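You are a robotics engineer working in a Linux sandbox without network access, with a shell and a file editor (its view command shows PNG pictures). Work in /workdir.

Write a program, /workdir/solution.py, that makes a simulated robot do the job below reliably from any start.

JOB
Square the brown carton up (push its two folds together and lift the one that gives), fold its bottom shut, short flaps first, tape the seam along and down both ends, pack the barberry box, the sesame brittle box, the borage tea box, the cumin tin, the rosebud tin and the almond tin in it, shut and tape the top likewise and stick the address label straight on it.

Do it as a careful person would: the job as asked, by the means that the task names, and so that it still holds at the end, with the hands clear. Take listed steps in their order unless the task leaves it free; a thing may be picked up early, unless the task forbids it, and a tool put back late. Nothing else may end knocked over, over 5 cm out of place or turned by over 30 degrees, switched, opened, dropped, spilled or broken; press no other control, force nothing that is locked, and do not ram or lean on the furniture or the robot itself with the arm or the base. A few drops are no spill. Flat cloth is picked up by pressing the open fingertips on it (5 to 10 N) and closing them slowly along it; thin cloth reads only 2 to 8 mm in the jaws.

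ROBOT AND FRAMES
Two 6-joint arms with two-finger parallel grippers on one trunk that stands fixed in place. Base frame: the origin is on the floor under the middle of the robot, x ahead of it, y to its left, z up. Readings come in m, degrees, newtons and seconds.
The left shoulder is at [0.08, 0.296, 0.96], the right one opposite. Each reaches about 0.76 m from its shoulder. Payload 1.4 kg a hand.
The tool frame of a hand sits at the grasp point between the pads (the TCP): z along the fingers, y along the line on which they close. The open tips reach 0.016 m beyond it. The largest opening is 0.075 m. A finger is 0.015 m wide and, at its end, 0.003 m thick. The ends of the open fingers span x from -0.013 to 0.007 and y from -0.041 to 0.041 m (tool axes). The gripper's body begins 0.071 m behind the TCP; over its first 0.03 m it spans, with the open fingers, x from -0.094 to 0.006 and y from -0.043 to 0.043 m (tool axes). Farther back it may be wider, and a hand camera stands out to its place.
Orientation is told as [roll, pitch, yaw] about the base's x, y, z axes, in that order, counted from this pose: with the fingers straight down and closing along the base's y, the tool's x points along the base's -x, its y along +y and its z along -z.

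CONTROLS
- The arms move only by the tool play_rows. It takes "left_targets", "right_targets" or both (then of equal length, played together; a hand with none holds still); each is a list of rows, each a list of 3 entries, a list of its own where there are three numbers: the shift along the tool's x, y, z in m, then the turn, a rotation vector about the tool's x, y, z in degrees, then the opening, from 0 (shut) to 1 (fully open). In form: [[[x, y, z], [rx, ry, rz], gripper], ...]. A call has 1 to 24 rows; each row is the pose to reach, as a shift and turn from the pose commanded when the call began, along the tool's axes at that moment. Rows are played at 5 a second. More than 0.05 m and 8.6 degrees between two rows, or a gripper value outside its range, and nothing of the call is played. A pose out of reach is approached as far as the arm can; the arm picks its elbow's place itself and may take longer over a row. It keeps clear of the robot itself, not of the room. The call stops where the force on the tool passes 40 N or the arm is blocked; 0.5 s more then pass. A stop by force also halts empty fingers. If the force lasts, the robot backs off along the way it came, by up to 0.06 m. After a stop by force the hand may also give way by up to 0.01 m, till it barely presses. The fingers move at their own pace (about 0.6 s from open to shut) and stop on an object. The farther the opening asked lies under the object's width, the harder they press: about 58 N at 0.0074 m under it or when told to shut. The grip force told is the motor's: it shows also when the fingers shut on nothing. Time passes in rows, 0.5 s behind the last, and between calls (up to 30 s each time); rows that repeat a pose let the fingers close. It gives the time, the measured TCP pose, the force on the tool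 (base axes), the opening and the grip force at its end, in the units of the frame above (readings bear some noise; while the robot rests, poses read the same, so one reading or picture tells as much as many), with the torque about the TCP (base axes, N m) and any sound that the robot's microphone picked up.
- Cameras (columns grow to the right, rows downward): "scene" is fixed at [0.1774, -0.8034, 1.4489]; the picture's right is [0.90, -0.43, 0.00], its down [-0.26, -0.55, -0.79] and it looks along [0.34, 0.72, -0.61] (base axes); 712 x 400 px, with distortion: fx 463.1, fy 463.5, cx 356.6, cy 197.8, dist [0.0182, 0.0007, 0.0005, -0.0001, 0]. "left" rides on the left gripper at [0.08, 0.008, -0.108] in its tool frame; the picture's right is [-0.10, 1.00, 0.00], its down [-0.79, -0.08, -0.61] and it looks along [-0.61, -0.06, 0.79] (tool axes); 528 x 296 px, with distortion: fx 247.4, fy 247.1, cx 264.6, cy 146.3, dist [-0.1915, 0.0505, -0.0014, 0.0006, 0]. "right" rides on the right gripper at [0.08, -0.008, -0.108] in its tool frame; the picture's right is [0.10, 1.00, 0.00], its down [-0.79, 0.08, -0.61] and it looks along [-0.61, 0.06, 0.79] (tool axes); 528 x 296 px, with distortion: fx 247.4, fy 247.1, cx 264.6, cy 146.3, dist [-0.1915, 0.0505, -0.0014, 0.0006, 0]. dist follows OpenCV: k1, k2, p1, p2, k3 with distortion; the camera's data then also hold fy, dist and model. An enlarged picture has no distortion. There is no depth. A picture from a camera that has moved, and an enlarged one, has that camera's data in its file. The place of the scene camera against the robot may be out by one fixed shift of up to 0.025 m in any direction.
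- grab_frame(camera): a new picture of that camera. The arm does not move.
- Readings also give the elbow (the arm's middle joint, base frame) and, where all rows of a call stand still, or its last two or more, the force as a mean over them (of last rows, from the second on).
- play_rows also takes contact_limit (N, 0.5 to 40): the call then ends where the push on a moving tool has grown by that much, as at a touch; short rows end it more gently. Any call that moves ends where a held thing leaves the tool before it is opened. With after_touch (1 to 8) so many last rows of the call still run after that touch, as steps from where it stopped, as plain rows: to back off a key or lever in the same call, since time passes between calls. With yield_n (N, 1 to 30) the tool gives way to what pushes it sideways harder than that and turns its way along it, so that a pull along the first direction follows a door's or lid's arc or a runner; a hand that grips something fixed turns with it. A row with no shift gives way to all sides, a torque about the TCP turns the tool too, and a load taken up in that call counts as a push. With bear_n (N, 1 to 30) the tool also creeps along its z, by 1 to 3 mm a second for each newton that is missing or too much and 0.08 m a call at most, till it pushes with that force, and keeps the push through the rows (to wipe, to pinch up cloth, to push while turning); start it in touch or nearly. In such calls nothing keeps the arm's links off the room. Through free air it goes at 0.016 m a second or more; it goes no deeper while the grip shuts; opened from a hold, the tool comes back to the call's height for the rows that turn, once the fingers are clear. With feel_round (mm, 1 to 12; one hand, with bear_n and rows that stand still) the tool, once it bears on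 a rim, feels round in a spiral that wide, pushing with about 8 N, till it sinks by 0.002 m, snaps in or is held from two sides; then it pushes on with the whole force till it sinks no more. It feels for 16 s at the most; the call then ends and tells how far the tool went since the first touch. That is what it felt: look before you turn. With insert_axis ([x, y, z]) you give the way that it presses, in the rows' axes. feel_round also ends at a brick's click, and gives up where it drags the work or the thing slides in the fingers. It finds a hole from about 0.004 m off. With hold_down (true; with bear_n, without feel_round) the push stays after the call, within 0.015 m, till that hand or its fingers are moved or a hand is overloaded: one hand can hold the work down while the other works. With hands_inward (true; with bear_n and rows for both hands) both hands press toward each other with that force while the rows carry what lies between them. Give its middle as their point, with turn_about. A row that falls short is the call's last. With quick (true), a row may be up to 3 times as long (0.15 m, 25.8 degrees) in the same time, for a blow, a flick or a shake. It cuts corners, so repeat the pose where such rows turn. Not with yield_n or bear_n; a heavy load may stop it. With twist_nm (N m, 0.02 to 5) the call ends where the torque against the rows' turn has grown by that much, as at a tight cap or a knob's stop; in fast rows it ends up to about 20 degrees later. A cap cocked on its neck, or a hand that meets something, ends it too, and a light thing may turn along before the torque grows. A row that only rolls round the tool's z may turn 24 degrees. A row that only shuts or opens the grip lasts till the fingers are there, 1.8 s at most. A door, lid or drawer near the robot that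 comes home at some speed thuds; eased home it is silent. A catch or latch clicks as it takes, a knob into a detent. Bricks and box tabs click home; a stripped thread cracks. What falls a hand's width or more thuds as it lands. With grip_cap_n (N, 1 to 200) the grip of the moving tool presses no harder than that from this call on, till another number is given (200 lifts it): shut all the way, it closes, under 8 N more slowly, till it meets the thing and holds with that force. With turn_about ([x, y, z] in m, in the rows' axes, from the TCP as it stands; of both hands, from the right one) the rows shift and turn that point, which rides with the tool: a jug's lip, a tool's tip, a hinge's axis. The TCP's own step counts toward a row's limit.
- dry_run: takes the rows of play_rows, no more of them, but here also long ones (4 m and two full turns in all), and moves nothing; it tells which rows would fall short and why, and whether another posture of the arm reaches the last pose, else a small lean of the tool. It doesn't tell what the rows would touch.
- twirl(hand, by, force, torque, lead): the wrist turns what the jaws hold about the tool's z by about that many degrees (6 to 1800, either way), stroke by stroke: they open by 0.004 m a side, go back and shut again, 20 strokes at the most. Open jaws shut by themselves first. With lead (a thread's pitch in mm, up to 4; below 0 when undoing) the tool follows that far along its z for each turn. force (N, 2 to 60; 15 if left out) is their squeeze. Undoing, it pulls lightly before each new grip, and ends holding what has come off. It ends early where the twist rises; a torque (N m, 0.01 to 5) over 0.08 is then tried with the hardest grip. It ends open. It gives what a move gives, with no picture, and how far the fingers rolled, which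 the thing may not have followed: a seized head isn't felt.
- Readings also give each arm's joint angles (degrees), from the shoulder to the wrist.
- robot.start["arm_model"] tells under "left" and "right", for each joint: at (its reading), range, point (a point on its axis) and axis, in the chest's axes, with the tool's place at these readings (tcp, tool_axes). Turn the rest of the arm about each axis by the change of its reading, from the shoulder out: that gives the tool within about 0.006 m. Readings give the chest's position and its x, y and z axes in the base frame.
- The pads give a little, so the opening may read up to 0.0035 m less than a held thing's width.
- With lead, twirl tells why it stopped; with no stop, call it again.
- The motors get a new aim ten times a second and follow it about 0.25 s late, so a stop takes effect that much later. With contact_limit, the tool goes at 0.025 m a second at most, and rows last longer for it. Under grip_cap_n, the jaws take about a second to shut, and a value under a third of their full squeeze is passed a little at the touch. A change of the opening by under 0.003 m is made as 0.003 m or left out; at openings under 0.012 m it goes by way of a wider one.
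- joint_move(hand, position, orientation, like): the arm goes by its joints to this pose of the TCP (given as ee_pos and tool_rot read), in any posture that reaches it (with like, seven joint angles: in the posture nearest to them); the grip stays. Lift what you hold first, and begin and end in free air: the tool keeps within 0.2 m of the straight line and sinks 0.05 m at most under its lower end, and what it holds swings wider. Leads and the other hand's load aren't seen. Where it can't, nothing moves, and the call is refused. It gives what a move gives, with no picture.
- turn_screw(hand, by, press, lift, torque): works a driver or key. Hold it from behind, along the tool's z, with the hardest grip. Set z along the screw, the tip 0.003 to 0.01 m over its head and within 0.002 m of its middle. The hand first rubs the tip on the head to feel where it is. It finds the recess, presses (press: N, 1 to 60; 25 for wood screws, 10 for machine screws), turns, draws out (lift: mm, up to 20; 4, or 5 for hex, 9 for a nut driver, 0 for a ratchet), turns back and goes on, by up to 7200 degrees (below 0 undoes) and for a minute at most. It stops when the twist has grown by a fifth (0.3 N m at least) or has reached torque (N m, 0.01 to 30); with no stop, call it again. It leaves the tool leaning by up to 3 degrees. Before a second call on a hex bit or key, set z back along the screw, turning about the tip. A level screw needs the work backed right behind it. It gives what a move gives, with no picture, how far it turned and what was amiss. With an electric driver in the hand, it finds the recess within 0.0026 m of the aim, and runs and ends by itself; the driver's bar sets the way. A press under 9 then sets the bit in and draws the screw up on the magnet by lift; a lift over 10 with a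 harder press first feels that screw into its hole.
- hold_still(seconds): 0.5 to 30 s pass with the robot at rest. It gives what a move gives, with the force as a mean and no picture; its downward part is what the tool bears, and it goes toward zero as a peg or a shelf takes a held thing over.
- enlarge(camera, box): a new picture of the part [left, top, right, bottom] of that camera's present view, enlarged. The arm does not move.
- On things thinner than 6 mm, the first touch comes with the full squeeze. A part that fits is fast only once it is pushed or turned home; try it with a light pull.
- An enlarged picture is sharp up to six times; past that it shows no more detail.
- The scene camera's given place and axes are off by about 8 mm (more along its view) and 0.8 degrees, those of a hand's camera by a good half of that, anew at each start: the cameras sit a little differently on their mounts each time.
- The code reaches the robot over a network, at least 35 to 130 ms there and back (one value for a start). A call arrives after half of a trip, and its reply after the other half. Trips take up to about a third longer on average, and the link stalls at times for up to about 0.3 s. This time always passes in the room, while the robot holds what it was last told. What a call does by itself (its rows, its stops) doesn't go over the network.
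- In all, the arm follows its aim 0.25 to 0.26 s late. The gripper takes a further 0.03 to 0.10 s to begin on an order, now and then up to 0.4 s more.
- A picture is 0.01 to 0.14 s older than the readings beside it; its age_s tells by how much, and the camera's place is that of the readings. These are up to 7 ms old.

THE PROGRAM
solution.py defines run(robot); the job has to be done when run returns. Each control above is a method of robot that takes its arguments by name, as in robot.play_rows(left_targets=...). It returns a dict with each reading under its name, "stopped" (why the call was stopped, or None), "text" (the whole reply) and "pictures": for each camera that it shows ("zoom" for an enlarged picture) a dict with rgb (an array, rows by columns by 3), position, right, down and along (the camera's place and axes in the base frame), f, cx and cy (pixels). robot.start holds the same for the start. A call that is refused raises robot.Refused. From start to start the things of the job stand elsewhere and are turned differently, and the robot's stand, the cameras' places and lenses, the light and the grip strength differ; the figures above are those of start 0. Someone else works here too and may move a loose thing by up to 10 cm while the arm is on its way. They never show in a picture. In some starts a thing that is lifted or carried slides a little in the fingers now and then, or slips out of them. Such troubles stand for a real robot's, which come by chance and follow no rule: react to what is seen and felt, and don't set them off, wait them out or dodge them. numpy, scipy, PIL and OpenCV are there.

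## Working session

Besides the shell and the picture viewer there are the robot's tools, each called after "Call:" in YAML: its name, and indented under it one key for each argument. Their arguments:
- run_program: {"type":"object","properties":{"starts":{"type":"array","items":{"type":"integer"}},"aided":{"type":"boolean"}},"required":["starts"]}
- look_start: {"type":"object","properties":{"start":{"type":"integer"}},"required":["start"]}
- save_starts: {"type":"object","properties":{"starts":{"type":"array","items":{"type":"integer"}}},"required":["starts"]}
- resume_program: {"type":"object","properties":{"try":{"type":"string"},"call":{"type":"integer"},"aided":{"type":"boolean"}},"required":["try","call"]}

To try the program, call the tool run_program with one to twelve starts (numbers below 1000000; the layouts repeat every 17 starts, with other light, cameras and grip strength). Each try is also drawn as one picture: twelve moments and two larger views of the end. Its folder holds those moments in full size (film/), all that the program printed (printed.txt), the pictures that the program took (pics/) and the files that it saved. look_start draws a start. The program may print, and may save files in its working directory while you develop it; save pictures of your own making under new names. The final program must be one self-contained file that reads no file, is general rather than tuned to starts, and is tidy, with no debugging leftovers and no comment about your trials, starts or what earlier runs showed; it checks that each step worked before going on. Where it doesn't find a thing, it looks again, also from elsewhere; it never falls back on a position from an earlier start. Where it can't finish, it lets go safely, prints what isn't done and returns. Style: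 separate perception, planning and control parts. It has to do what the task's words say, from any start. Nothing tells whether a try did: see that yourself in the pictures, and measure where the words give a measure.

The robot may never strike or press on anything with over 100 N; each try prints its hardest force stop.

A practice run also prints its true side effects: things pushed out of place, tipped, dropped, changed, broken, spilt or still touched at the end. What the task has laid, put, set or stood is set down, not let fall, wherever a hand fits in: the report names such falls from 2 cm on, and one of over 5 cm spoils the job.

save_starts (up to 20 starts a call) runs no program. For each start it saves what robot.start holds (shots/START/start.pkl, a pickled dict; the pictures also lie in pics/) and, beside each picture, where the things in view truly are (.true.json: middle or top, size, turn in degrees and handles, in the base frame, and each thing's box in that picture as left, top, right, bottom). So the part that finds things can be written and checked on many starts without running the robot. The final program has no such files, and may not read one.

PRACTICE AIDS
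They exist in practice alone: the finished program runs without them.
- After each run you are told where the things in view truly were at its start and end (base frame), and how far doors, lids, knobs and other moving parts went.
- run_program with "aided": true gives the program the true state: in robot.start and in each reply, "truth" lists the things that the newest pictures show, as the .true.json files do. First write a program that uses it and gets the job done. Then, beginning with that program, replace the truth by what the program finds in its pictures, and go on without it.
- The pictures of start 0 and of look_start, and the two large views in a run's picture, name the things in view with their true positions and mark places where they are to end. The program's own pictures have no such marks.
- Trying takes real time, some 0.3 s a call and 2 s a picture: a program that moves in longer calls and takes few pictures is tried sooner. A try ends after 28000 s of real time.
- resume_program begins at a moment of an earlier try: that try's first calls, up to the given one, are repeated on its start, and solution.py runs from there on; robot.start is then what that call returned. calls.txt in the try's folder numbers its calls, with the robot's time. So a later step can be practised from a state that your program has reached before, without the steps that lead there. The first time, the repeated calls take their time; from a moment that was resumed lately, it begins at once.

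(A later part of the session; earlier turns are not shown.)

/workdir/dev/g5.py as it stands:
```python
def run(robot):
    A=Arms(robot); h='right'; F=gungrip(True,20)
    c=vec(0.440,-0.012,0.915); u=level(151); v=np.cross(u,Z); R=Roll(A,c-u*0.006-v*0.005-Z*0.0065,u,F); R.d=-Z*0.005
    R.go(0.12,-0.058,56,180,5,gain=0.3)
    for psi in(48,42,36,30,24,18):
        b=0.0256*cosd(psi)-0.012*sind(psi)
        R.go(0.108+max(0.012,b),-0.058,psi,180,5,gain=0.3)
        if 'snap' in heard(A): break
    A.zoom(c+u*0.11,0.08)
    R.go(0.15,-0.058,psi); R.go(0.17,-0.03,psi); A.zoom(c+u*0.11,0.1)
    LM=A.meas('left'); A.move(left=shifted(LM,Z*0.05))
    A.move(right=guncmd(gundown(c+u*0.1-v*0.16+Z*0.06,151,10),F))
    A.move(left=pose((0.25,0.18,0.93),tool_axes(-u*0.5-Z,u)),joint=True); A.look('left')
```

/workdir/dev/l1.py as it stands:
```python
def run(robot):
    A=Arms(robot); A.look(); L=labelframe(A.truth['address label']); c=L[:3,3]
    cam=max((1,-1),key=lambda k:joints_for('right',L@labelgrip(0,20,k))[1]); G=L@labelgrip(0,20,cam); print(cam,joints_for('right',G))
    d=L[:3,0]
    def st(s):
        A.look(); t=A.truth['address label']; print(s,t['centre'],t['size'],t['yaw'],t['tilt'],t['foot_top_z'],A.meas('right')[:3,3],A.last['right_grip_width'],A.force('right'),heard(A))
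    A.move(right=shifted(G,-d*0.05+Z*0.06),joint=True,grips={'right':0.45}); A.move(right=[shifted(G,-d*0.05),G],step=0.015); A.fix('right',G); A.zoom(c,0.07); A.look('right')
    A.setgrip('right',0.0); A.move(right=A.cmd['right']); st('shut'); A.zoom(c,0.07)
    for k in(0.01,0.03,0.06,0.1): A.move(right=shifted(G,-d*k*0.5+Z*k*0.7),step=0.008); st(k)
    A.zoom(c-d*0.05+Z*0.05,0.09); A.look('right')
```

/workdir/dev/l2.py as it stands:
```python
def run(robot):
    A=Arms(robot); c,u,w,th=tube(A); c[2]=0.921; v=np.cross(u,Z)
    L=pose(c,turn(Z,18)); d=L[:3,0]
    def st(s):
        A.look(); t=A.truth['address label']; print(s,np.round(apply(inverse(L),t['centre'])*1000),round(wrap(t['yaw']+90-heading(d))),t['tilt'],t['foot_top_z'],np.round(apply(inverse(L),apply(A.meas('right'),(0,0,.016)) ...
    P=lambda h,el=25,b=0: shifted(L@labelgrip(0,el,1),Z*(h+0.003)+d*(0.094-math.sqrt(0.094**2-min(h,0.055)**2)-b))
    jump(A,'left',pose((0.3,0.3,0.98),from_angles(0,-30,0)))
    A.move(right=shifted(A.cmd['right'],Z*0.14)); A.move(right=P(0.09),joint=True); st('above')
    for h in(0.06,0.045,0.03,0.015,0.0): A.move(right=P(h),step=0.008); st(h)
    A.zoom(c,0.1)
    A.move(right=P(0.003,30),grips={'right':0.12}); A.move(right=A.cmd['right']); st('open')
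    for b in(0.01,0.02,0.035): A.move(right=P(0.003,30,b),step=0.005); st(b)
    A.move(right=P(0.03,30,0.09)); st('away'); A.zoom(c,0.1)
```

```bash
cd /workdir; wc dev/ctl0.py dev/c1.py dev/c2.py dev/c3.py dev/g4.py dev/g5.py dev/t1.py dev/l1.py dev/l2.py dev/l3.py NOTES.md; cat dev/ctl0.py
```

```text
  279  1094 17349 dev/ctl0.py
   24    82  1530 dev/c1.py
   24    80  1899 dev/c2.py
   28    88  1970 dev/c3.py
   17    44  1193 dev/g4.py
   13    30   702 dev/g5.py
   28   133  2047 dev/t1.py
   10    34   851 dev/l1.py
   13    38  1013 dev/l2.py
   14    45  1246 dev/l3.py
   49  1718 10674 NOTES.md
  499  3386 40474 total
# ---- exploration control
import time, pickle
np.set_printoptions(precision=4,suppress=True,linewidth=160)
REC=[]
class Stop(Exception): pass
class Arms:
    verbose=False; strict=True
    def __init__(s,robot):
        s.robot=robot; s.last=robot.start
        if 'left_ee_pos' not in s.last: s.last=robot.hold_still(seconds=0.5)
        s.cmd={h:s.meas(h) for h in HANDS}
        s.grip={h:(0.0 if s.last[h+'_grip_force']>5 else min(1.0,s.last[h+'_grip_width']/0.075)) for h in HANDS}
        if 'CMD0' in globals(): s.cmd=dict(CMD0); s.grip=dict(GRIP0 or s.grip)
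        s.truth={}; s.note(s.last)
    def note(s,r):
        for t in r.get('truth',[]): s.truth[t['name']]=t
    def meas(s,h): return pose(s.last[h+'_ee_pos'],from_angles(*s.last[h+'_tool_rot']))
    def force(s,h): return np.array(s.last[h+'_ft_force'])
    def play(s,paths,grips={},say='',**kw):
        n=max(len(p) for p in paths.values())
        for k in range(0,n,24):
            args={}; ends={}
            for h,p in paths.items():
                p=(list(p)+[p[-1]]*(n-len(p)))[k:k+24]; inv=inverse(s.cmd[h]); s.grip[h]=grips.get(h,s.grip[h])
                args[h+'_targets']=[[[float(x) for x in (inv@t)[:3,3]],[float(x) for x in turn_vector(inv@t)],float(s.grip[h])] for t in p]; ends[h]=p[-1]
            r=s.robot.play_rows(**args,**kw); s.last=r; s.note(r)
            extra=[l for l in r['text'].split('\n') if not l.startswith(('left_','right_','chest','clock','left joints','right joints'))]
            bad=r['stopped'] or any('short' in l for l in extra)
            for h in paths: s.cmd[h]=s.meas(h) if bad else ends[h]
            if bad or s.verbose: print(f"[{r['clock']}] {say}",*[f"{h[0]} {np.array(r[h+'_ee_pos'])} err{np.round((s.meas(h)[:3,3]-ends[h][:3,3])*1000,1)} {gap(s.meas(h),ends[h])[1]:.1f}d F{s.force(h)} w{r[h+'_grip_width']}" for h in paths],(r['stopped'] or '')[:70],*[l[:150] for l in extra if l!=r['stopped']])
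            REC.append((r['clock'],{h:s.cmd[h].copy() for h in HANDS},{k:v for k,v in r.items() if k not in('text','pictures')},bool(bad),dict(s.grip))); pickle.dump(REC,open('moves.pkl','wb'))
            if bad and not r['stopped'] and s.strict: raise Stop()
            if bad: break
        return r
    def line(s,a,way,step=0.04,ang=8):
        out=[]
        for b in way:
            d,t=gap(a,b); n=int(max(1,math.ceil(d/step-1e-6),math.ceil(t/ang-1e-6)))
            out+=[blend(a,b,k/n) for k in range(1,n+1)]; a=b
        return out
    def jline(s,h,a,b):
        qa,qb=joints_for(h,a)[0],joints_for(h,b)[0]
        pts=[arm_frames(h,qa+(qb-qa)*k/200)[1] for k in range(1,200)]+[b]; out=[]; prev=a
        for i,p in enumerate(pts):
            if i==len(pts)-1 or gap(prev,pts[i+1])[0]>0.04 or gap(prev,pts[i+1])[1]>7.5: out.append(p); prev=p
        return out
    def move(s,step=0.04,ang=8,grips={},say='',joint=False,**kw):
        paths={}
        for h in HANDS:
            if h in kw:
                w=kw.pop(h); w=[w] if isinstance(w,np.ndarray) else w
                m=reach_margin(h,w)
                if m<1: print('  !! margin',h,m,[joints_for(h,t)[0].round() for t in w if joints_for(h,t)[1]<1][:1])
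                if joint:
                    paths[h]=[]; a=s.cmd[h]
                    for b in w: paths[h]+=s.jline(h,a,b); a=b
                else: paths[h]=s.line(s.cmd[h],w,step,ang)
        return s.play(paths,grips,say,**kw)
    def fix(s,h,T):
        e=T[:3,3]-s.meas(h)[:3,3]
        return s.move(**{h:shifted(s.cmd[h],e)},say='fix')
    def setgrip(s,h,g,**kw): return s.play({h:[s.cmd[h]]},{h:g},'grip',**kw)
    def look(s,cam='scene',box=None):
        r=s.robot.enlarge(camera=cam,box=box) if box is not None else s.robot.grab_frame(camera=cam)
        s.note(r); return r
    def zoom(s,pt,half=0.2,cam='scene'):
        p=s.scene if hasattr(s,'scene') else s.look('scene')['pictures']['scene']; s.scene=p
        d=np.array(pt)-p['position']; z=d@p['along']; u=p['cx']+p['f']*(d@p['right'])/z; v=p['cy']+p['f']*(d@p['down'])/z; w=p['f']*half/z
        return s.look('scene',[int(max(0,u-w*1.5)),int(max(0,v-w*.84)),int(min(711,u+w*1.5)),int(min(399,v+w*.84))])
    def state(s,say='',hands=()):
        T=s.truth; c=T.get('brown carton')
        nm=lambda n:''.join(w[0] for w in n[13:].replace(' flap','').split())
        print(f"[{s.last['clock']}]",say,c and (c['centre'],c['yaw'],c['tilt']),' '.join(f"{nm(n)}={t['now']:.0f}" for n,t in sorted(T.items()) if 'now' in t and abs(t['now'])>0.6 and nm(n) not in('bw','lw')),*[f"{h[0]}{s.meas(h)[:3,3]} F{s.force(h)}" for h in hands])
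def tip(p,R,back=0.016): return pose(np.array(p)-R[:,2]*back,R)

import builtins
_log=open('log.txt','w')
def print(*a,**k): builtins.print(*a,file=_log,flush=True,**k)
def zoomat(A,cam,pt,w):
    p=A.look(cam)['pictures'][cam]
    d=np.array(pt)-p['position']; z=d@p['along']; x=d@p['right']/z; y=d@p['down']/z; s=1+p['dist'][0]*(x*x+y*y)+p['dist'][1]*(x*x+y*y)**2
    u=p['cx']+p['f']*x*s; v=p['cy']+p['f']*y*s
    H,W=p['rgb'].shape[:2]; u=min(max(u,w),W-w-1); v=min(max(v,w*.56),H-w*.56-1)
    return A.look(cam,[int(u-w),int(v-w*.56),int(u+w),int(v+w*.56)])
def cframe(A):
    T=A.truth; g=lambda n:T.get('brown carton '+n)
    u=unit(np.array((g('front bottom flap') or {}).get('axis',[0,0,0]))-np.array((g('back bottom flap') or {}).get('axis',[0,0,0]))*0+1e-9)
    v=-unit(np.array((g('right wall') or g('left wall') or g('back wall'))['axis']))
    u=unit(u-v*(u@v))
    return pose(T['brown carton']['centre'],np.column_stack([u,v,np.cross(v,u)*1.0]))
def clamp(hand,c,u,lam,p,cam=-1,out=0.0):
    s=1 if hand=='left' else -1
    v=np.cross(u,Z); n=-Z*cosd(p)+v*sind(p)
    z=-s*u*sind(lam)+n*cosd(lam)
    return pose(c+s*u*(0.11+out)-z*0.016,tool_axes(z,-s*u*cam))
SG={'left':1,'right':-1}
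def lean(hand,u,lam,p=0):
    v=np.cross(u,Z); n=-Z*cosd(p)+v*sind(p)
    return tool_axes(-SG[hand]*u*sind(lam)+n*cosd(lam),-v*cosd(p)-Z*sind(p))
def flapgrip(hand,u,e,beta):
    v=np.cross(u,Z); s=-SG[hand]
    return tool_axes((v*cosd(e)-Z*sind(e))*cosd(beta)+s*u*sind(beta),-s*u)
def side(hand,u,lam,cam=1): return clamp(hand,vec(0,0,0),u,lam,0,cam)[:3,:3]
def centre(A):
    T=A.truth; return (np.array(T['brown carton']['centre'])+T['brown carton back wall']['centre'])/2
def twist(h,hinge,u,a,beta,r=0.055):
    s=SG[h]*u; v=np.cross(u,Z); d=Z*cosd(a)-s*sind(a)
    return pose(hinge+d*r,tool_axes(-d*cosd(beta)+v*sind(beta),-v))
def gunframe(t):
    R=turn(Z,t['yaw']); c=np.array(t['centre']); c[2]=0.77
    return pose(c-R@vec(-0.1425,0.0515,0),R)
def gungrip(flip,tau=0,gx=-0.185,gz=-0.002):
    return pose((gx,0.037,gz),tool_axes(-Z*cosd(tau)+X*sind(tau),X if flip else -X))
def gundown(P,H,psi):
    t=level(H); gx=-Z*cosd(psi)-t*sind(psi); gy=-t*cosd(psi)+Z*sind(psi)
    return pose(P,np.column_stack([gx,gy,np.cross(gx,gy)]))
def jcmd(h,T,loads):
    q=joints_for(h,T)[0]; w=np.zeros(6)
    for f,p in loads: w+=np.r_[f,np.cross(p-T[:3,3],f)]
    return arm_frames(h,q+np.degrees(jacobian(h,q).T@w/JOINT_STIFFNESS))[1]
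GW=4.4; GC=vec(-0.125,0.045,0)
def guncmd(G,F,push=vec(0,0,0)): return jcmd('right',G@F,[(Z*GW,apply(G,GC)),(push,G[:3,3])])
def gunstate(A,F,say='',H=None):
    G=A.meas('right')@inverse(F); t=level(H) if H is not None else X
    print(f"[{A.last['clock']}] {say} roller{G[:3,3]} psi{math.degrees(math.atan2(-G[:3,0]@t,-G[2,0])):.1f} side{math.degrees(math.asin(G[2,2])):.1f} F{A.force('right')} M{A.last['right_wrist_torque']}",*[l for l in A.last['text'].split('\n') if not l.startswith(('left_','right_','chest','clock','left joints','right joints'))])
def tube(A,look=True):
    if look: A.look('scene')
    T=A.truth; c=T['brown carton']; u=level(c['yaw']+180); v=np.cross(u,Z); th=(T.get('brown carton right wall') or T.get('brown carton left wall') or {'now':88})['now']
    w=-u*cosd(th)+v*sind(th); p=np.array(c['centre'])+w*0.075; p[2]=0.915
    return p,u,w,th
def tilted(u,lam,beta,cam=None):
    """fingers down; hand leans toward +u by lam, toward -v (robot) by beta"""
    v=np.cross(u,Z); z=unit(-Z-u*math.tan(math.radians(lam))+v*math.tan(math.radians(beta)))
    return tool_axes(z,-v if cam is None else cam)
def pinch(h,c,u,w,beta=32):
    return pose(c+SG[h]*u*0.108+Z*0.058,tool_axes(-Z*cosd(beta)+w*sind(beta),-w))
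def shortpush(h,c,u,a,r=0.06,dv=-0.015,beta=20):
    s=SG[h]*u; v=np.cross(u,Z); n=s*cosd(a)+Z*sind(a); lam=np.interp(a,[0,60,120],[20,20,8])
    return tip(c+s*0.108+v*dv+(Z*cosd(a)-s*sind(a))*r+n*0.005,tilted(u,SG[h]*lam,beta)),-n
def relax(h,T,m=12):
    sd=level(joints_for(h,T)[0][0]+90)
    for a in range(0,60,3):
        R=turned_about(T,T[:3,3],sd,-a)
        if joints_for(h,R)[1]>=m: return R
    return T
def foldpose(h,c,u,a,lam,beta,g,r=0.052,dv=0.0):
    """outer fingertip on the outer face of the short flap; lam>0 leans outward"""
    s=SG[h]*u; v=np.cross(u,Z); n=s*cosd(a)+Z*sind(a)
    R=turn(np.cross(Z,s),lam)@tool_axes(-Z*cosd(beta)+v*sind(beta),-v); y=R[:,1]*np.sign(R[:,1]@s)
    p=c+s*0.108+v*dv+(Z*cosd(a)-s*sind(a))*r+n*0.002
    return pose(p-R[:,2]*0.016-y*max(g*0.0375,0.002),R),p,-n
def foldrow(h,c,u,a,g,dv=0.0,F=None):
    lam=np.interp(a,[0,12,30,70,130],[0,-5,8,14,8]); beta=np.interp(a,[20,80],[32,21])
    T,p,n=foldpose(h,c,u,a,lam,beta,g,dv=dv); F=np.interp(a,[0,14,90],[0,4.5,7]) if F is None else F
    return loaded(h,T,n*F,p),n*F,T
def backpinch(c,u,du=0.065,lam=36):
    return pose(c+u*du+np.cross(u,Z)*0.075+Z*0.068,tool_axes(-Z*cosd(lam)-u*sind(lam),u))
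def longrow(h,c,u,b,F,r=0.058,lam=28,beta=32,du=0.0):
    s=SG[h]*np.cross(u,Z); n=s*cosd(b)+Z*sind(b)
    R=turn(np.cross(Z,s),lam)@tool_axes(-Z*cosd(beta)-u*sind(beta),u)
    p=c+Z*0.004+s*0.075+u*du+(Z*cosd(b)-s*sind(b))*r+n*0.004
    return loaded(h,tip(p,R),-n*F)
def spanrow(c,u,b,F,du=0.075,r=0.055,beta=30):
    R=tool_axes(-Z*cosd(beta)-u*sind(beta),u); half=0.075-r*sind(b)+0.002*cosd(b)
    return loaded('left',tip(c+u*du+Z*(0.004+r*cosd(b)+0.005),R),-Z*F),min(1,half/0.0375)
def longfold(h,sgn,c,u,b,lam,g,du=0.088,beta=42,r=0.054):
    """hand on the long flap at side sgn (+1 back); lean beta toward its own end; outer fingertip on the outer face"""
    s=sgn*np.cross(u,Z); e=SG[h]*u; n=s*cosd(b)+Z*sind(b)
    R=turn(np.cross(Z,s),lam)@tool_axes(-Z*cosd(beta)-e*sind(beta),e); y=R[:,1]*np.sign(R[:,1]@s)
    p=c+Z*0.004+s*0.075+e*du+(Z*cosd(b)-s*sind(b))*r+n*0.002
    return pose(p-R[:,2]*0.016-y*max(g*0.0375,0.002),R),p,-n
def spanshort(c,u,depth,dv=-0.025,beta=22,lam=0,sgn=-1):
    v=np.cross(u,Z); R=turn(np.cross(Z,u),lam)@tool_axes(-Z*cosd(beta)-sgn*v*sind(beta),sgn*v)
    return tip(c-sgn*v*dv-Z*depth,R)
def frontpush(c,u,b,du,lam,beta,cam,r=0.058):
    s=-np.cross(u,Z); n=s*cosd(b)+Z*sind(b)
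    R=turn(np.cross(Z,s),lam)@tool_axes(-Z*cosd(beta)-u*sind(beta),level(heading(u)+cam))
    p=c+Z*0.004+s*0.075+u*du+(Z*cosd(b)-s*sind(b))*r+n*0.004
    return tip(p,R),p,-n
def rollpinch(sgn,c,u,b,beta=72,du=0.092,r=0.052,extra=0):
    s=sgn*np.cross(u,Z); d=Z*cosd(b)-s*sind(b); e=Z*cosd(b+extra)-s*sind(b+extra)
    return pose(c+Z*0.004+s*0.073+u*du+d*r,tool_axes(-e*cosd(beta)-u*sind(beta),-e))
def presspose(c,u,du,dv,h,lam,beta,cam):
    """fingers down, closing across the seam; hand leans to +u by beta, to the front by lam"""
    R=turn(np.cross(Z,-np.cross(u,Z)),lam)@tool_axes(-Z*cosd(beta)-u*sind(beta),u*cam)
    return tip(c+u*du+np.cross(u,Z)*dv+Z*(0.006+h),R)
def heard(A): return ' '.join(l for l in A.last['text'].split('\n') if l.startswith('heard'))
class Roll:
    def __init__(s,A,c,u,F): s.A=A; s.c=c; s.u=u; s.v=np.cross(u,Z); s.F=F; s.d=np.zeros(3)
    def where(s):
        G=s.A.meas('right')@inverse(s.F); e=G[:3,3]-s.c
        return vec(e@s.u,e@s.v,e[2]),math.degrees(math.atan2(-G[:3,0]@s.u,-G[2,0]))
    def go(s,du,z,psi,a=None,Fn=0,Ft=0,gain=0.6,left=None,step=0.005):
        """a: direction of the push, 0 = along +u, 90 = down, 180 = -u"""
        A=s.A; P=s.c+s.u*du+Z*z; n=0*Z if a is None else s.u*cosd(a)-Z*sind(a); t=np.cross(n,s.v)*-1
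        s.d-=n*(s.d@n)
        kw={} if left is None else {'left':left}
        A.move(right=guncmd(gundown(P+s.d,heading(s.u),psi),s.F,n*Fn+t*Ft),step=step,ang=3,**kw)
        w,ps=s.where(); e=P-(s.c+s.u*w[0]+s.v*w[1]+Z*w[2]); e-=n*(e@n); s.d+=gain*e
        f=A.force('right')
        print(f"[{A.last['clock']}] {du*1000:.0f},{z*1000:.0f} a{a} -> {np.round(w*1000,1)} psi{ps:.0f} F{f@s.u:.1f},{f@s.v:.1f},{f[2]:.1f} d{s.d@s.u*1000:.0f},{s.d[2]*1000:.0f}",heard(A))
CU,CZ,RU,RZ,ARC=0.104,-0.002,0.018,0.020,0.03
def prof(s):
    """s=0 start corner begin; returns du,z,a"""
    if s<=0: return -CU-RU,CZ+s,0
    if s<=ARC: a=90*s/ARC; return -CU-RU*cosd(a),CZ+RZ*sind(a),a
    if s<=ARC+2*CU: return s-ARC-CU,CZ+RZ,90
    du,z,a=prof(2*ARC+2*CU-s); return -du,z,180-a
def progress(du,z):
    if du>0: return 2*ARC+2*CU-progress(-du,z)
    if du>-CU and z>CZ-0.01: return ARC+du+CU
    if z<CZ: return z-CZ
    return ARC*math.degrees(math.atan2((z-CZ)/RZ,(-CU-du)/RU))/90
def follow(R,end,psi,Fn,Ft=3.0,left=None,n=40):
    A=R.A; lat=0
    for k in range(n):
        w,ps=R.where(); s=progress(w[0],w[2])
        if s>end-0.002: return Ft
        corner=min(abs(s-ARC/2),abs(s-1.5*ARC-2*CU))<ARC/2+0.012
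        ds=0.005 if corner else 0.012
        du,z,a=prof(s+ds); a=prof(s+ds/2)[2]
        nn=R.u*cosd(a)-Z*sind(a); t=-np.cross(nn,R.v); lat-=0.4*w[1]; f=nn*Fn(a)+t*Ft
        kw={} if left is None else {'left':left(f)}
        A.move(right=guncmd(gundown(R.c+R.u*du+Z*z+R.v*lat,heading(R.u),psi(s+ds)),R.F,f),step=0.01,ang=4,**kw)
        if A.last['stopped']: raise Stop()
        w,ps=R.where(); s2=progress(w[0],w[2]); g=A.force('right')
        print(f"s{s2*1000:.0f} a{a:.0f} Ft{Ft:.1f} {np.round(w*1000)} psi{ps:.0f} F{g@R.u:.0f},{g[2]:.0f}",heard(A))
        Ft=float(np.clip(Ft+np.clip((s+ds-s2)/ds,-2,1)*0.8,-2,9))
    raise Stop()
def anchor(c,u,du,dv,lam,hd,cam):
    d=level(heading(u)+hd)
    return tip(c+u*du+np.cross(u,Z)*dv+Z*0.006,tool_axes(-Z*cosd(lam)-d*sind(lam),level(heading(u)+cam)))
def sideclamp(h,c,H,p,lam=35,out=0.0): return clamp(h,c,level(H),lam,p,-1,out-0.033)
def rollpath(c0,H0,c1,H1,zl,p0=58,p1=-32,n=10,lam=55,off=vec(0,0,0)):
    """rows of (centre,H,p) for one quarter turn"""
    out=[(c0+Z*(zl-c0[2])*k,H0,p0) for k in(0.5,1)]
    for k in np.linspace(0,1,n+1)[1:]:
        c=c0+(c1-c0)*k; c[2]=zl; out.append((c,H0+(H1-H0)*min(1,k*1.6),p0+(p1-p0)*k))
    out+=[(c1+Z*(zl-c1[2])*k,H1,p1) for k in(0.5,0.2,0)]
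    return out
def quarter(A,c0,H0,c1,H1,height,F=8,g=0.6,p0=58,p1=-32,lam=55,grab=True,dl=0):
    """clamp at c0, turn a quarter, set down at c1. height(angle)=least clamp height"""
    S=lambda h,c,H,p,out=0: sideclamp(h,c,H,p,lam,out)@(pose((0,0,.016))@pose(axes=turn(Y,dl*(h=='left')))@pose((0,0,-.016)))
    def L(c,H,p,F,w=0.5): return {h:loaded(h,S(h,c,H,p),-SG[h]*level(H)*F+Z*w) for h in HANDS}
    if grab:
        A.move(**{h:S(h,c0+Z*0.01,H0,p0,0.035) for h in HANDS},grips={h:g for h in HANDS},joint=True)
    A.move(**{h:S(h,c0,H0,p0,0.025) for h in HANDS})
    E={h:S(h,c0,H0,p0,0.025)[:3,3]-A.meas(h)[:3,3] for h in HANDS}; print('err',E)
    put=lambda D: {h:shifted(D[h],E[h]) for h in HANDS}
    A.move(**put(L(c0,H0,p0,0,0)),step=0.008); A.move(**put(L(c0,H0,p0,F,0)),step=0.008); A.look(); A.state('clamped',HANDS)
    R=[L(c0+Z*0.02,H0,p0,F)]
    for k in np.linspace(0,1,13)[1:]:
        c=c0+(c1-c0)*k; c[2]=height(90*k)+0.018; R.append(L(c,H0+(H1-H0)*min(1,k*1.6),p0+(p1-p0)*k,F))
    A.move(**{h:[put(r)[h] for r in R[:7]] for h in HANDS}); A.look(); A.state('half',HANDS)
    A.move(**{h:[put(r)[h] for r in R[7:]] for h in HANDS}); A.look(); A.state('turned',HANDS)
    A.move(**put(L(c1-Z*0.004,H1,p1,F,0)),step=0.008); A.look(); A.state('down',HANDS)
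    A.move(**put({h:S(h,c1,H1,p1,0.03) for h in HANDS}),step=0.01); A.look(); A.state('free',HANDS)
def angles_of(R): return [float(x) for x in Rotation.from_matrix(R@FINGERS_DOWN.T).as_euler('xyz',degrees=True)]
def jump(A,h,T):
    r=A.robot.joint_move(hand=h,position=[float(x) for x in T[:3,3]],orientation=angles_of(T[:3,:3])); A.last=r; A.cmd[h]=T
    print('jump',h,(T[:3,3]-A.meas(h)[:3,3]),round(gap(T,A.meas(h))[1],1),r['stopped'])
def tippath(c,H0,H1,th,dv=-0.04,hh=0.115,slide=0.165,lift=0.006,c1=None):
    k=th/90; u=level(H0+(H1-H0)*min(1,k*1.5)); v=np.cross(u,Z); r=(dv-0.075,hh); cc_=c if c1 is None else c+(c1-c)*k
    p=vec(cc_[0],cc_[1],0.74)+v*(0.075-slide*k*k+r[0]*cosd(th)+r[1]*sind(th))+Z*(-r[0]*sind(th)+r[1]*cosd(th)+lift*sind(2*th))
    return p,u
def endtip(h,p,u,pp,lam=35,out=0.0): return tip(p+SG[h]*u*(0.112+out),lean(h,u,lam,pp))
def walltip(h,p,H,pp,lam=35,out=0.0): return tip(p+SG[h]*level(H)*(0.077+out),lean(h,level(H),lam,pp))
def rollrows(p0,H0,p1,H1,r,pp0,pp1,n=12,lift=0.008):
    """r=(back,up) from the pivot edge to the clamp"""
    out=[]
    for k in np.linspace(0,1,n+1):
        th=90*k; p=p0+(p1-p0)*k; p[2]=0.74+r[0]*sind(th)+r[1]*cosd(th)+lift*sind(2*th)
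        out.append((p,H0+(H1-H0)*min(1,k*1.5),pp0+(pp1-pp0)*k))
    return out
def labelframe(t): return pose(t['centre'],turn(Z,t['yaw']+90))
def labelgrip(phi,el,cam,back=0.014):
    """label frame: x away from robot. phi=heading of fingers, el=dip"""
    z=level(phi)*cosd(el)-Z*sind(el); lat=-np.sign(phi)*np.interp(abs(phi),[15,50],[0,0.022])
    return tip(vec(-0.057+np.interp(abs(phi),[0,90],[0.02,0.014]),lat,0),tool_axes(z,level(phi+90*cam)))
```

```bash
cd /workdir; cat dev/c1.py dev/c2.py dev/c3.py
```

```text
def run(robot):
    A=Arms(robot); A.setgrip('right',1.0); A.move(right=shifted(turned_about(A.cmd['right'],A.cmd['right'][:3,3],Y,-15),Z*0.08))
    c,u,w,th=tube(A); A.state('free')
    pin=lambda h,c,u,w: shifted(pinch(h,c,u,w),Z*0.008-w*0.008)
    P={h:pin(h,c,u,w) for h in HANDS}
    A.move(**{h:relax(h,shifted(P[h],Z*0.08)) for h in HANDS},joint=True,grips={'left':0.6,'right':0.6})
    A.move(**{h:[relax(h,shifted(P[h],Z*0.04),6),P[h]] for h in HANDS},step=0.02); A.move(**P,grips={'left':0,'right':0},grip_cap_n=25); A.move(**P); A.state('pinched',HANDS)
    c2=vec(0.42,0,0.915); u2=level(95)
    W={h:[] for h in HANDS}
    for k in np.linspace(0,1,9)[1:]:
        uu=level(heading(u)+(95-heading(u))*k); t=th+(90-th)*k; ww=-uu*cosd(t)+np.cross(uu,Z)*sind(t)
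        for h in HANDS: W[h].append(pin(h,c+(c2-c)*k+Z*0.008*(k<1),uu,ww))
    A.move(**W,step=0.015)
    dv=0; v=np.cross(u2,Z)
    for k in range(3):
        th=tube(A)[3]; A.state('square',HANDS); dv+=(90-th)*0.0036
        if abs(90-th)<1: break
        A.move(**{h:shifted(W[h][-1],SG[h]*v*dv/2) for h in HANDS})
    h,o='left','right'; PR=A.cmd[o]
    for a,g in ((6,0),(12,0),(18,0.25),(30,0.55),(45,0.55),(60,0.55),(75,0.55),(90,0.55),(105,0.55),(120,0.55),(135,0.55)):
        C,f,T=foldrow(h,c2,u2,a,g,dv/2); f[2]=0
        A.move(left=C,right=loaded(o,PR,-f-Z*4),grips={h:g},step=0.008); A.state(a,HANDS[:1])
    A.zoom(c2,0.15)
    A.move(left=[foldrow(h,c2,u2,a,g,dv/2,0)[0] for a in(110,90,70,50,35)],step=0.015); A.state('up'); A.zoom(c2,0.15)
def run(robot):
    A=Arms(robot); c,u,w,th=tube(A); A.state('start',HANDS)
    bp=lambda c,u: longfold('left',1,c,u,0,0,0,0.085,50,0.05)[0]
    B=bp(c,u)
    A.move(left=[shifted(A.cmd['left'],Z*0.06),relax('left',shifted(B,Z*0.06))],grips={'left':0.6}); A.move(left=[relax('left',shifted(B,Z*0.04),5),B],step=0.02); A.setgrip('left',0.0); A.move(left=B); A.state('anchored',HANDS); print(A.last['left_grip_width'])
    c2=vec(0.42,0,0.915); u2=level(95); h,o='right','left'; dv=-0.005
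    for aa in (((6,0),(12,0)),((18,0.25),),((30,0.55),(45,0.55),(60,0.55),(75,0.55),(90,0.55),(105,0.55),(120,0.55))):
        R=[foldrow(h,c2,u2,a,g,dv) for a,g in aa]; g=aa[0][1]
        A.move(right=[r[0] for r in R],left=[loaded(o,B,-r[1]*vec(1,1,0)-Z*4) for r in R],grips={h:g},step=0.008)
    A.state('over',HANDS[1:])
    A.move(right=[foldrow(h,c2,u2,a,g,dv,0)[0] for a in(110,90,70,50,35)],left=B,step=0.015); A.move(right=shifted(A.cmd[h],Z*0.07)); A.move(right=pose((0.33,-0.25,1.0),from_angles(0,-25,0)),joint=True,grips={h:1})
    c,u,w,th=tube(A); A.state('up')
    c3=vec(0.44,0,0.915); u3=level(150)
    A.move(left=[bp(c+(c3-c)*k+Z*0.002*(k<1),level(heading(u)+(150-heading(u))*k)) for k in np.linspace(0.1,1,10)],step=0.015)
    c,u,w,th=tube(A); A.state('turned'); print(c)
    S=spanshort(c,u,0.012,-0.022,25,0)
    A.move(right=shifted(S,-S[:3,2]*0.08+Z*0.04),joint=True); A.move(right=[shifted(S,-S[:3,2]*0.08),S],step=0.015); A.state('span',HANDS); A.look('right')
    h='left'
    for b,lam,g,F in ((10,-13,0,0),(20,-26,0,0),(36,-42,0,0),(45,-25,0.45,7),(60,-5,0.45,8),(75,5,0.45,9),(90,15,0,12)):
        T,p,n=longfold(h,1,c3,u3,b,lam,g,0.085,50,0.05)
        A.move(left=loaded(h,T,n*F-Z*(8 if b<70 else 3),p),grips={h:g},step=0.008,ang=5); A.state(b,HANDS)
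        if b==36: A.zoom(c,0.15)
    A.zoom(c,0.15)
    A.move(right=shifted(S,-S[:3,2]*0.1),step=0.015); A.state('out',HANDS)
def tipof(T): return T[:3,3]+T[:3,2]*0.016
def run(robot):
    A=Arms(robot); c,u,w,th=tube(A); A.state('start',HANDS)
    c3=vec(0.44,0,0.915); u3=level(150); v=np.cross(u3,Z); S=A.cmd['right']
    A.setgrip('left',0.0,grip_cap_n=8)
    for b,lam,g,F in ((50,-40,0.11,9),(62,-36,0.23,11),(72,-28,0.36,12)):
        T,p,n=longfold('left',1,c3,u3,b,lam,g,0.085,50,0.05)
        A.move(left=loaded('left',T,-Z*F,p),step=0.008,ang=5); A.look(); A.state(b,HANDS[:1]); print(A.last['left_grip_width'],A.last['left_grip_force'],(tipof(A.meas('left'))-tipof(T))*1000)
    A.zoom(c,0.15)
    A.move(right=shifted(S,-S[:3,2]*0.11),step=0.015); c,u,w,th=tube(A); A.state('out')
    for b,lam,be,g,F in ((74,-22,48,0.55,12),(82,-5,42,0.55,14),(90,15,35,0.55,22),(90,18,35,0,24)):
        T,p,n=longfold('left',1,c3,u3,b,lam,g,0.085,be,0.05)
        A.move(left=loaded('left',T,-Z*F,p),grips={'left':g},step=0.008,ang=5); A.look(); A.state(b,HANDS[:1])
    L=T; c,u,w,th=tube(A); v=np.cross(u,Z)
    fp=lambda b: frontpush(c,u,b,0.045,40,-22,0,0.06)
    T0=fp(0)[0]
    A.move(right=[relax('right',shifted(T0,Z*0.05-v*0.03)),shifted(T0,-v*0.02)],joint=True,grips={'right':0})
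    F=0
    for b in (0,8,16,26,36,48,60,72,84,90):
        T,pp,nn=fp(b); F+=3 if b==8 else 1.5 if 8<b<30 else 0; f=nn*F
        A.move(right=loaded('right',T,f,pp),left=loaded('left',L,-Z*24-f*vec(1,1,0)*0.7,p),step=0.008); A.look()
        e=tipof(T)-tipof(A.meas('right')); lag=e@nn; A.state(f"{b} F{F:.1f} lag{lag*1000:.1f} slide{e@np.cross(u,nn)*1000:.1f}")
        if b: F=min(16,max(2,F+lag*350))
    A.zoom(c,0.15); TR=T; A.move(right=loaded('right',T,-Z*15,pp))
    for lam,g,F in((18,0.6,14),(0,0.6,22)):
        T,p,n=longfold('left',1,c3,u3,90,lam,g,0.085,35,0.05)
        A.move(left=loaded('left',T,n*F,p if lam else None),grips={'left':g},step=0.008,ang=5); A.look(); A.state(lam,HANDS)
    A.move(right=shifted(TR,-TR[:3,2]*0.1),step=0.015); A.look(); A.state('out',HANDS); A.zoom(c,0.15)
```

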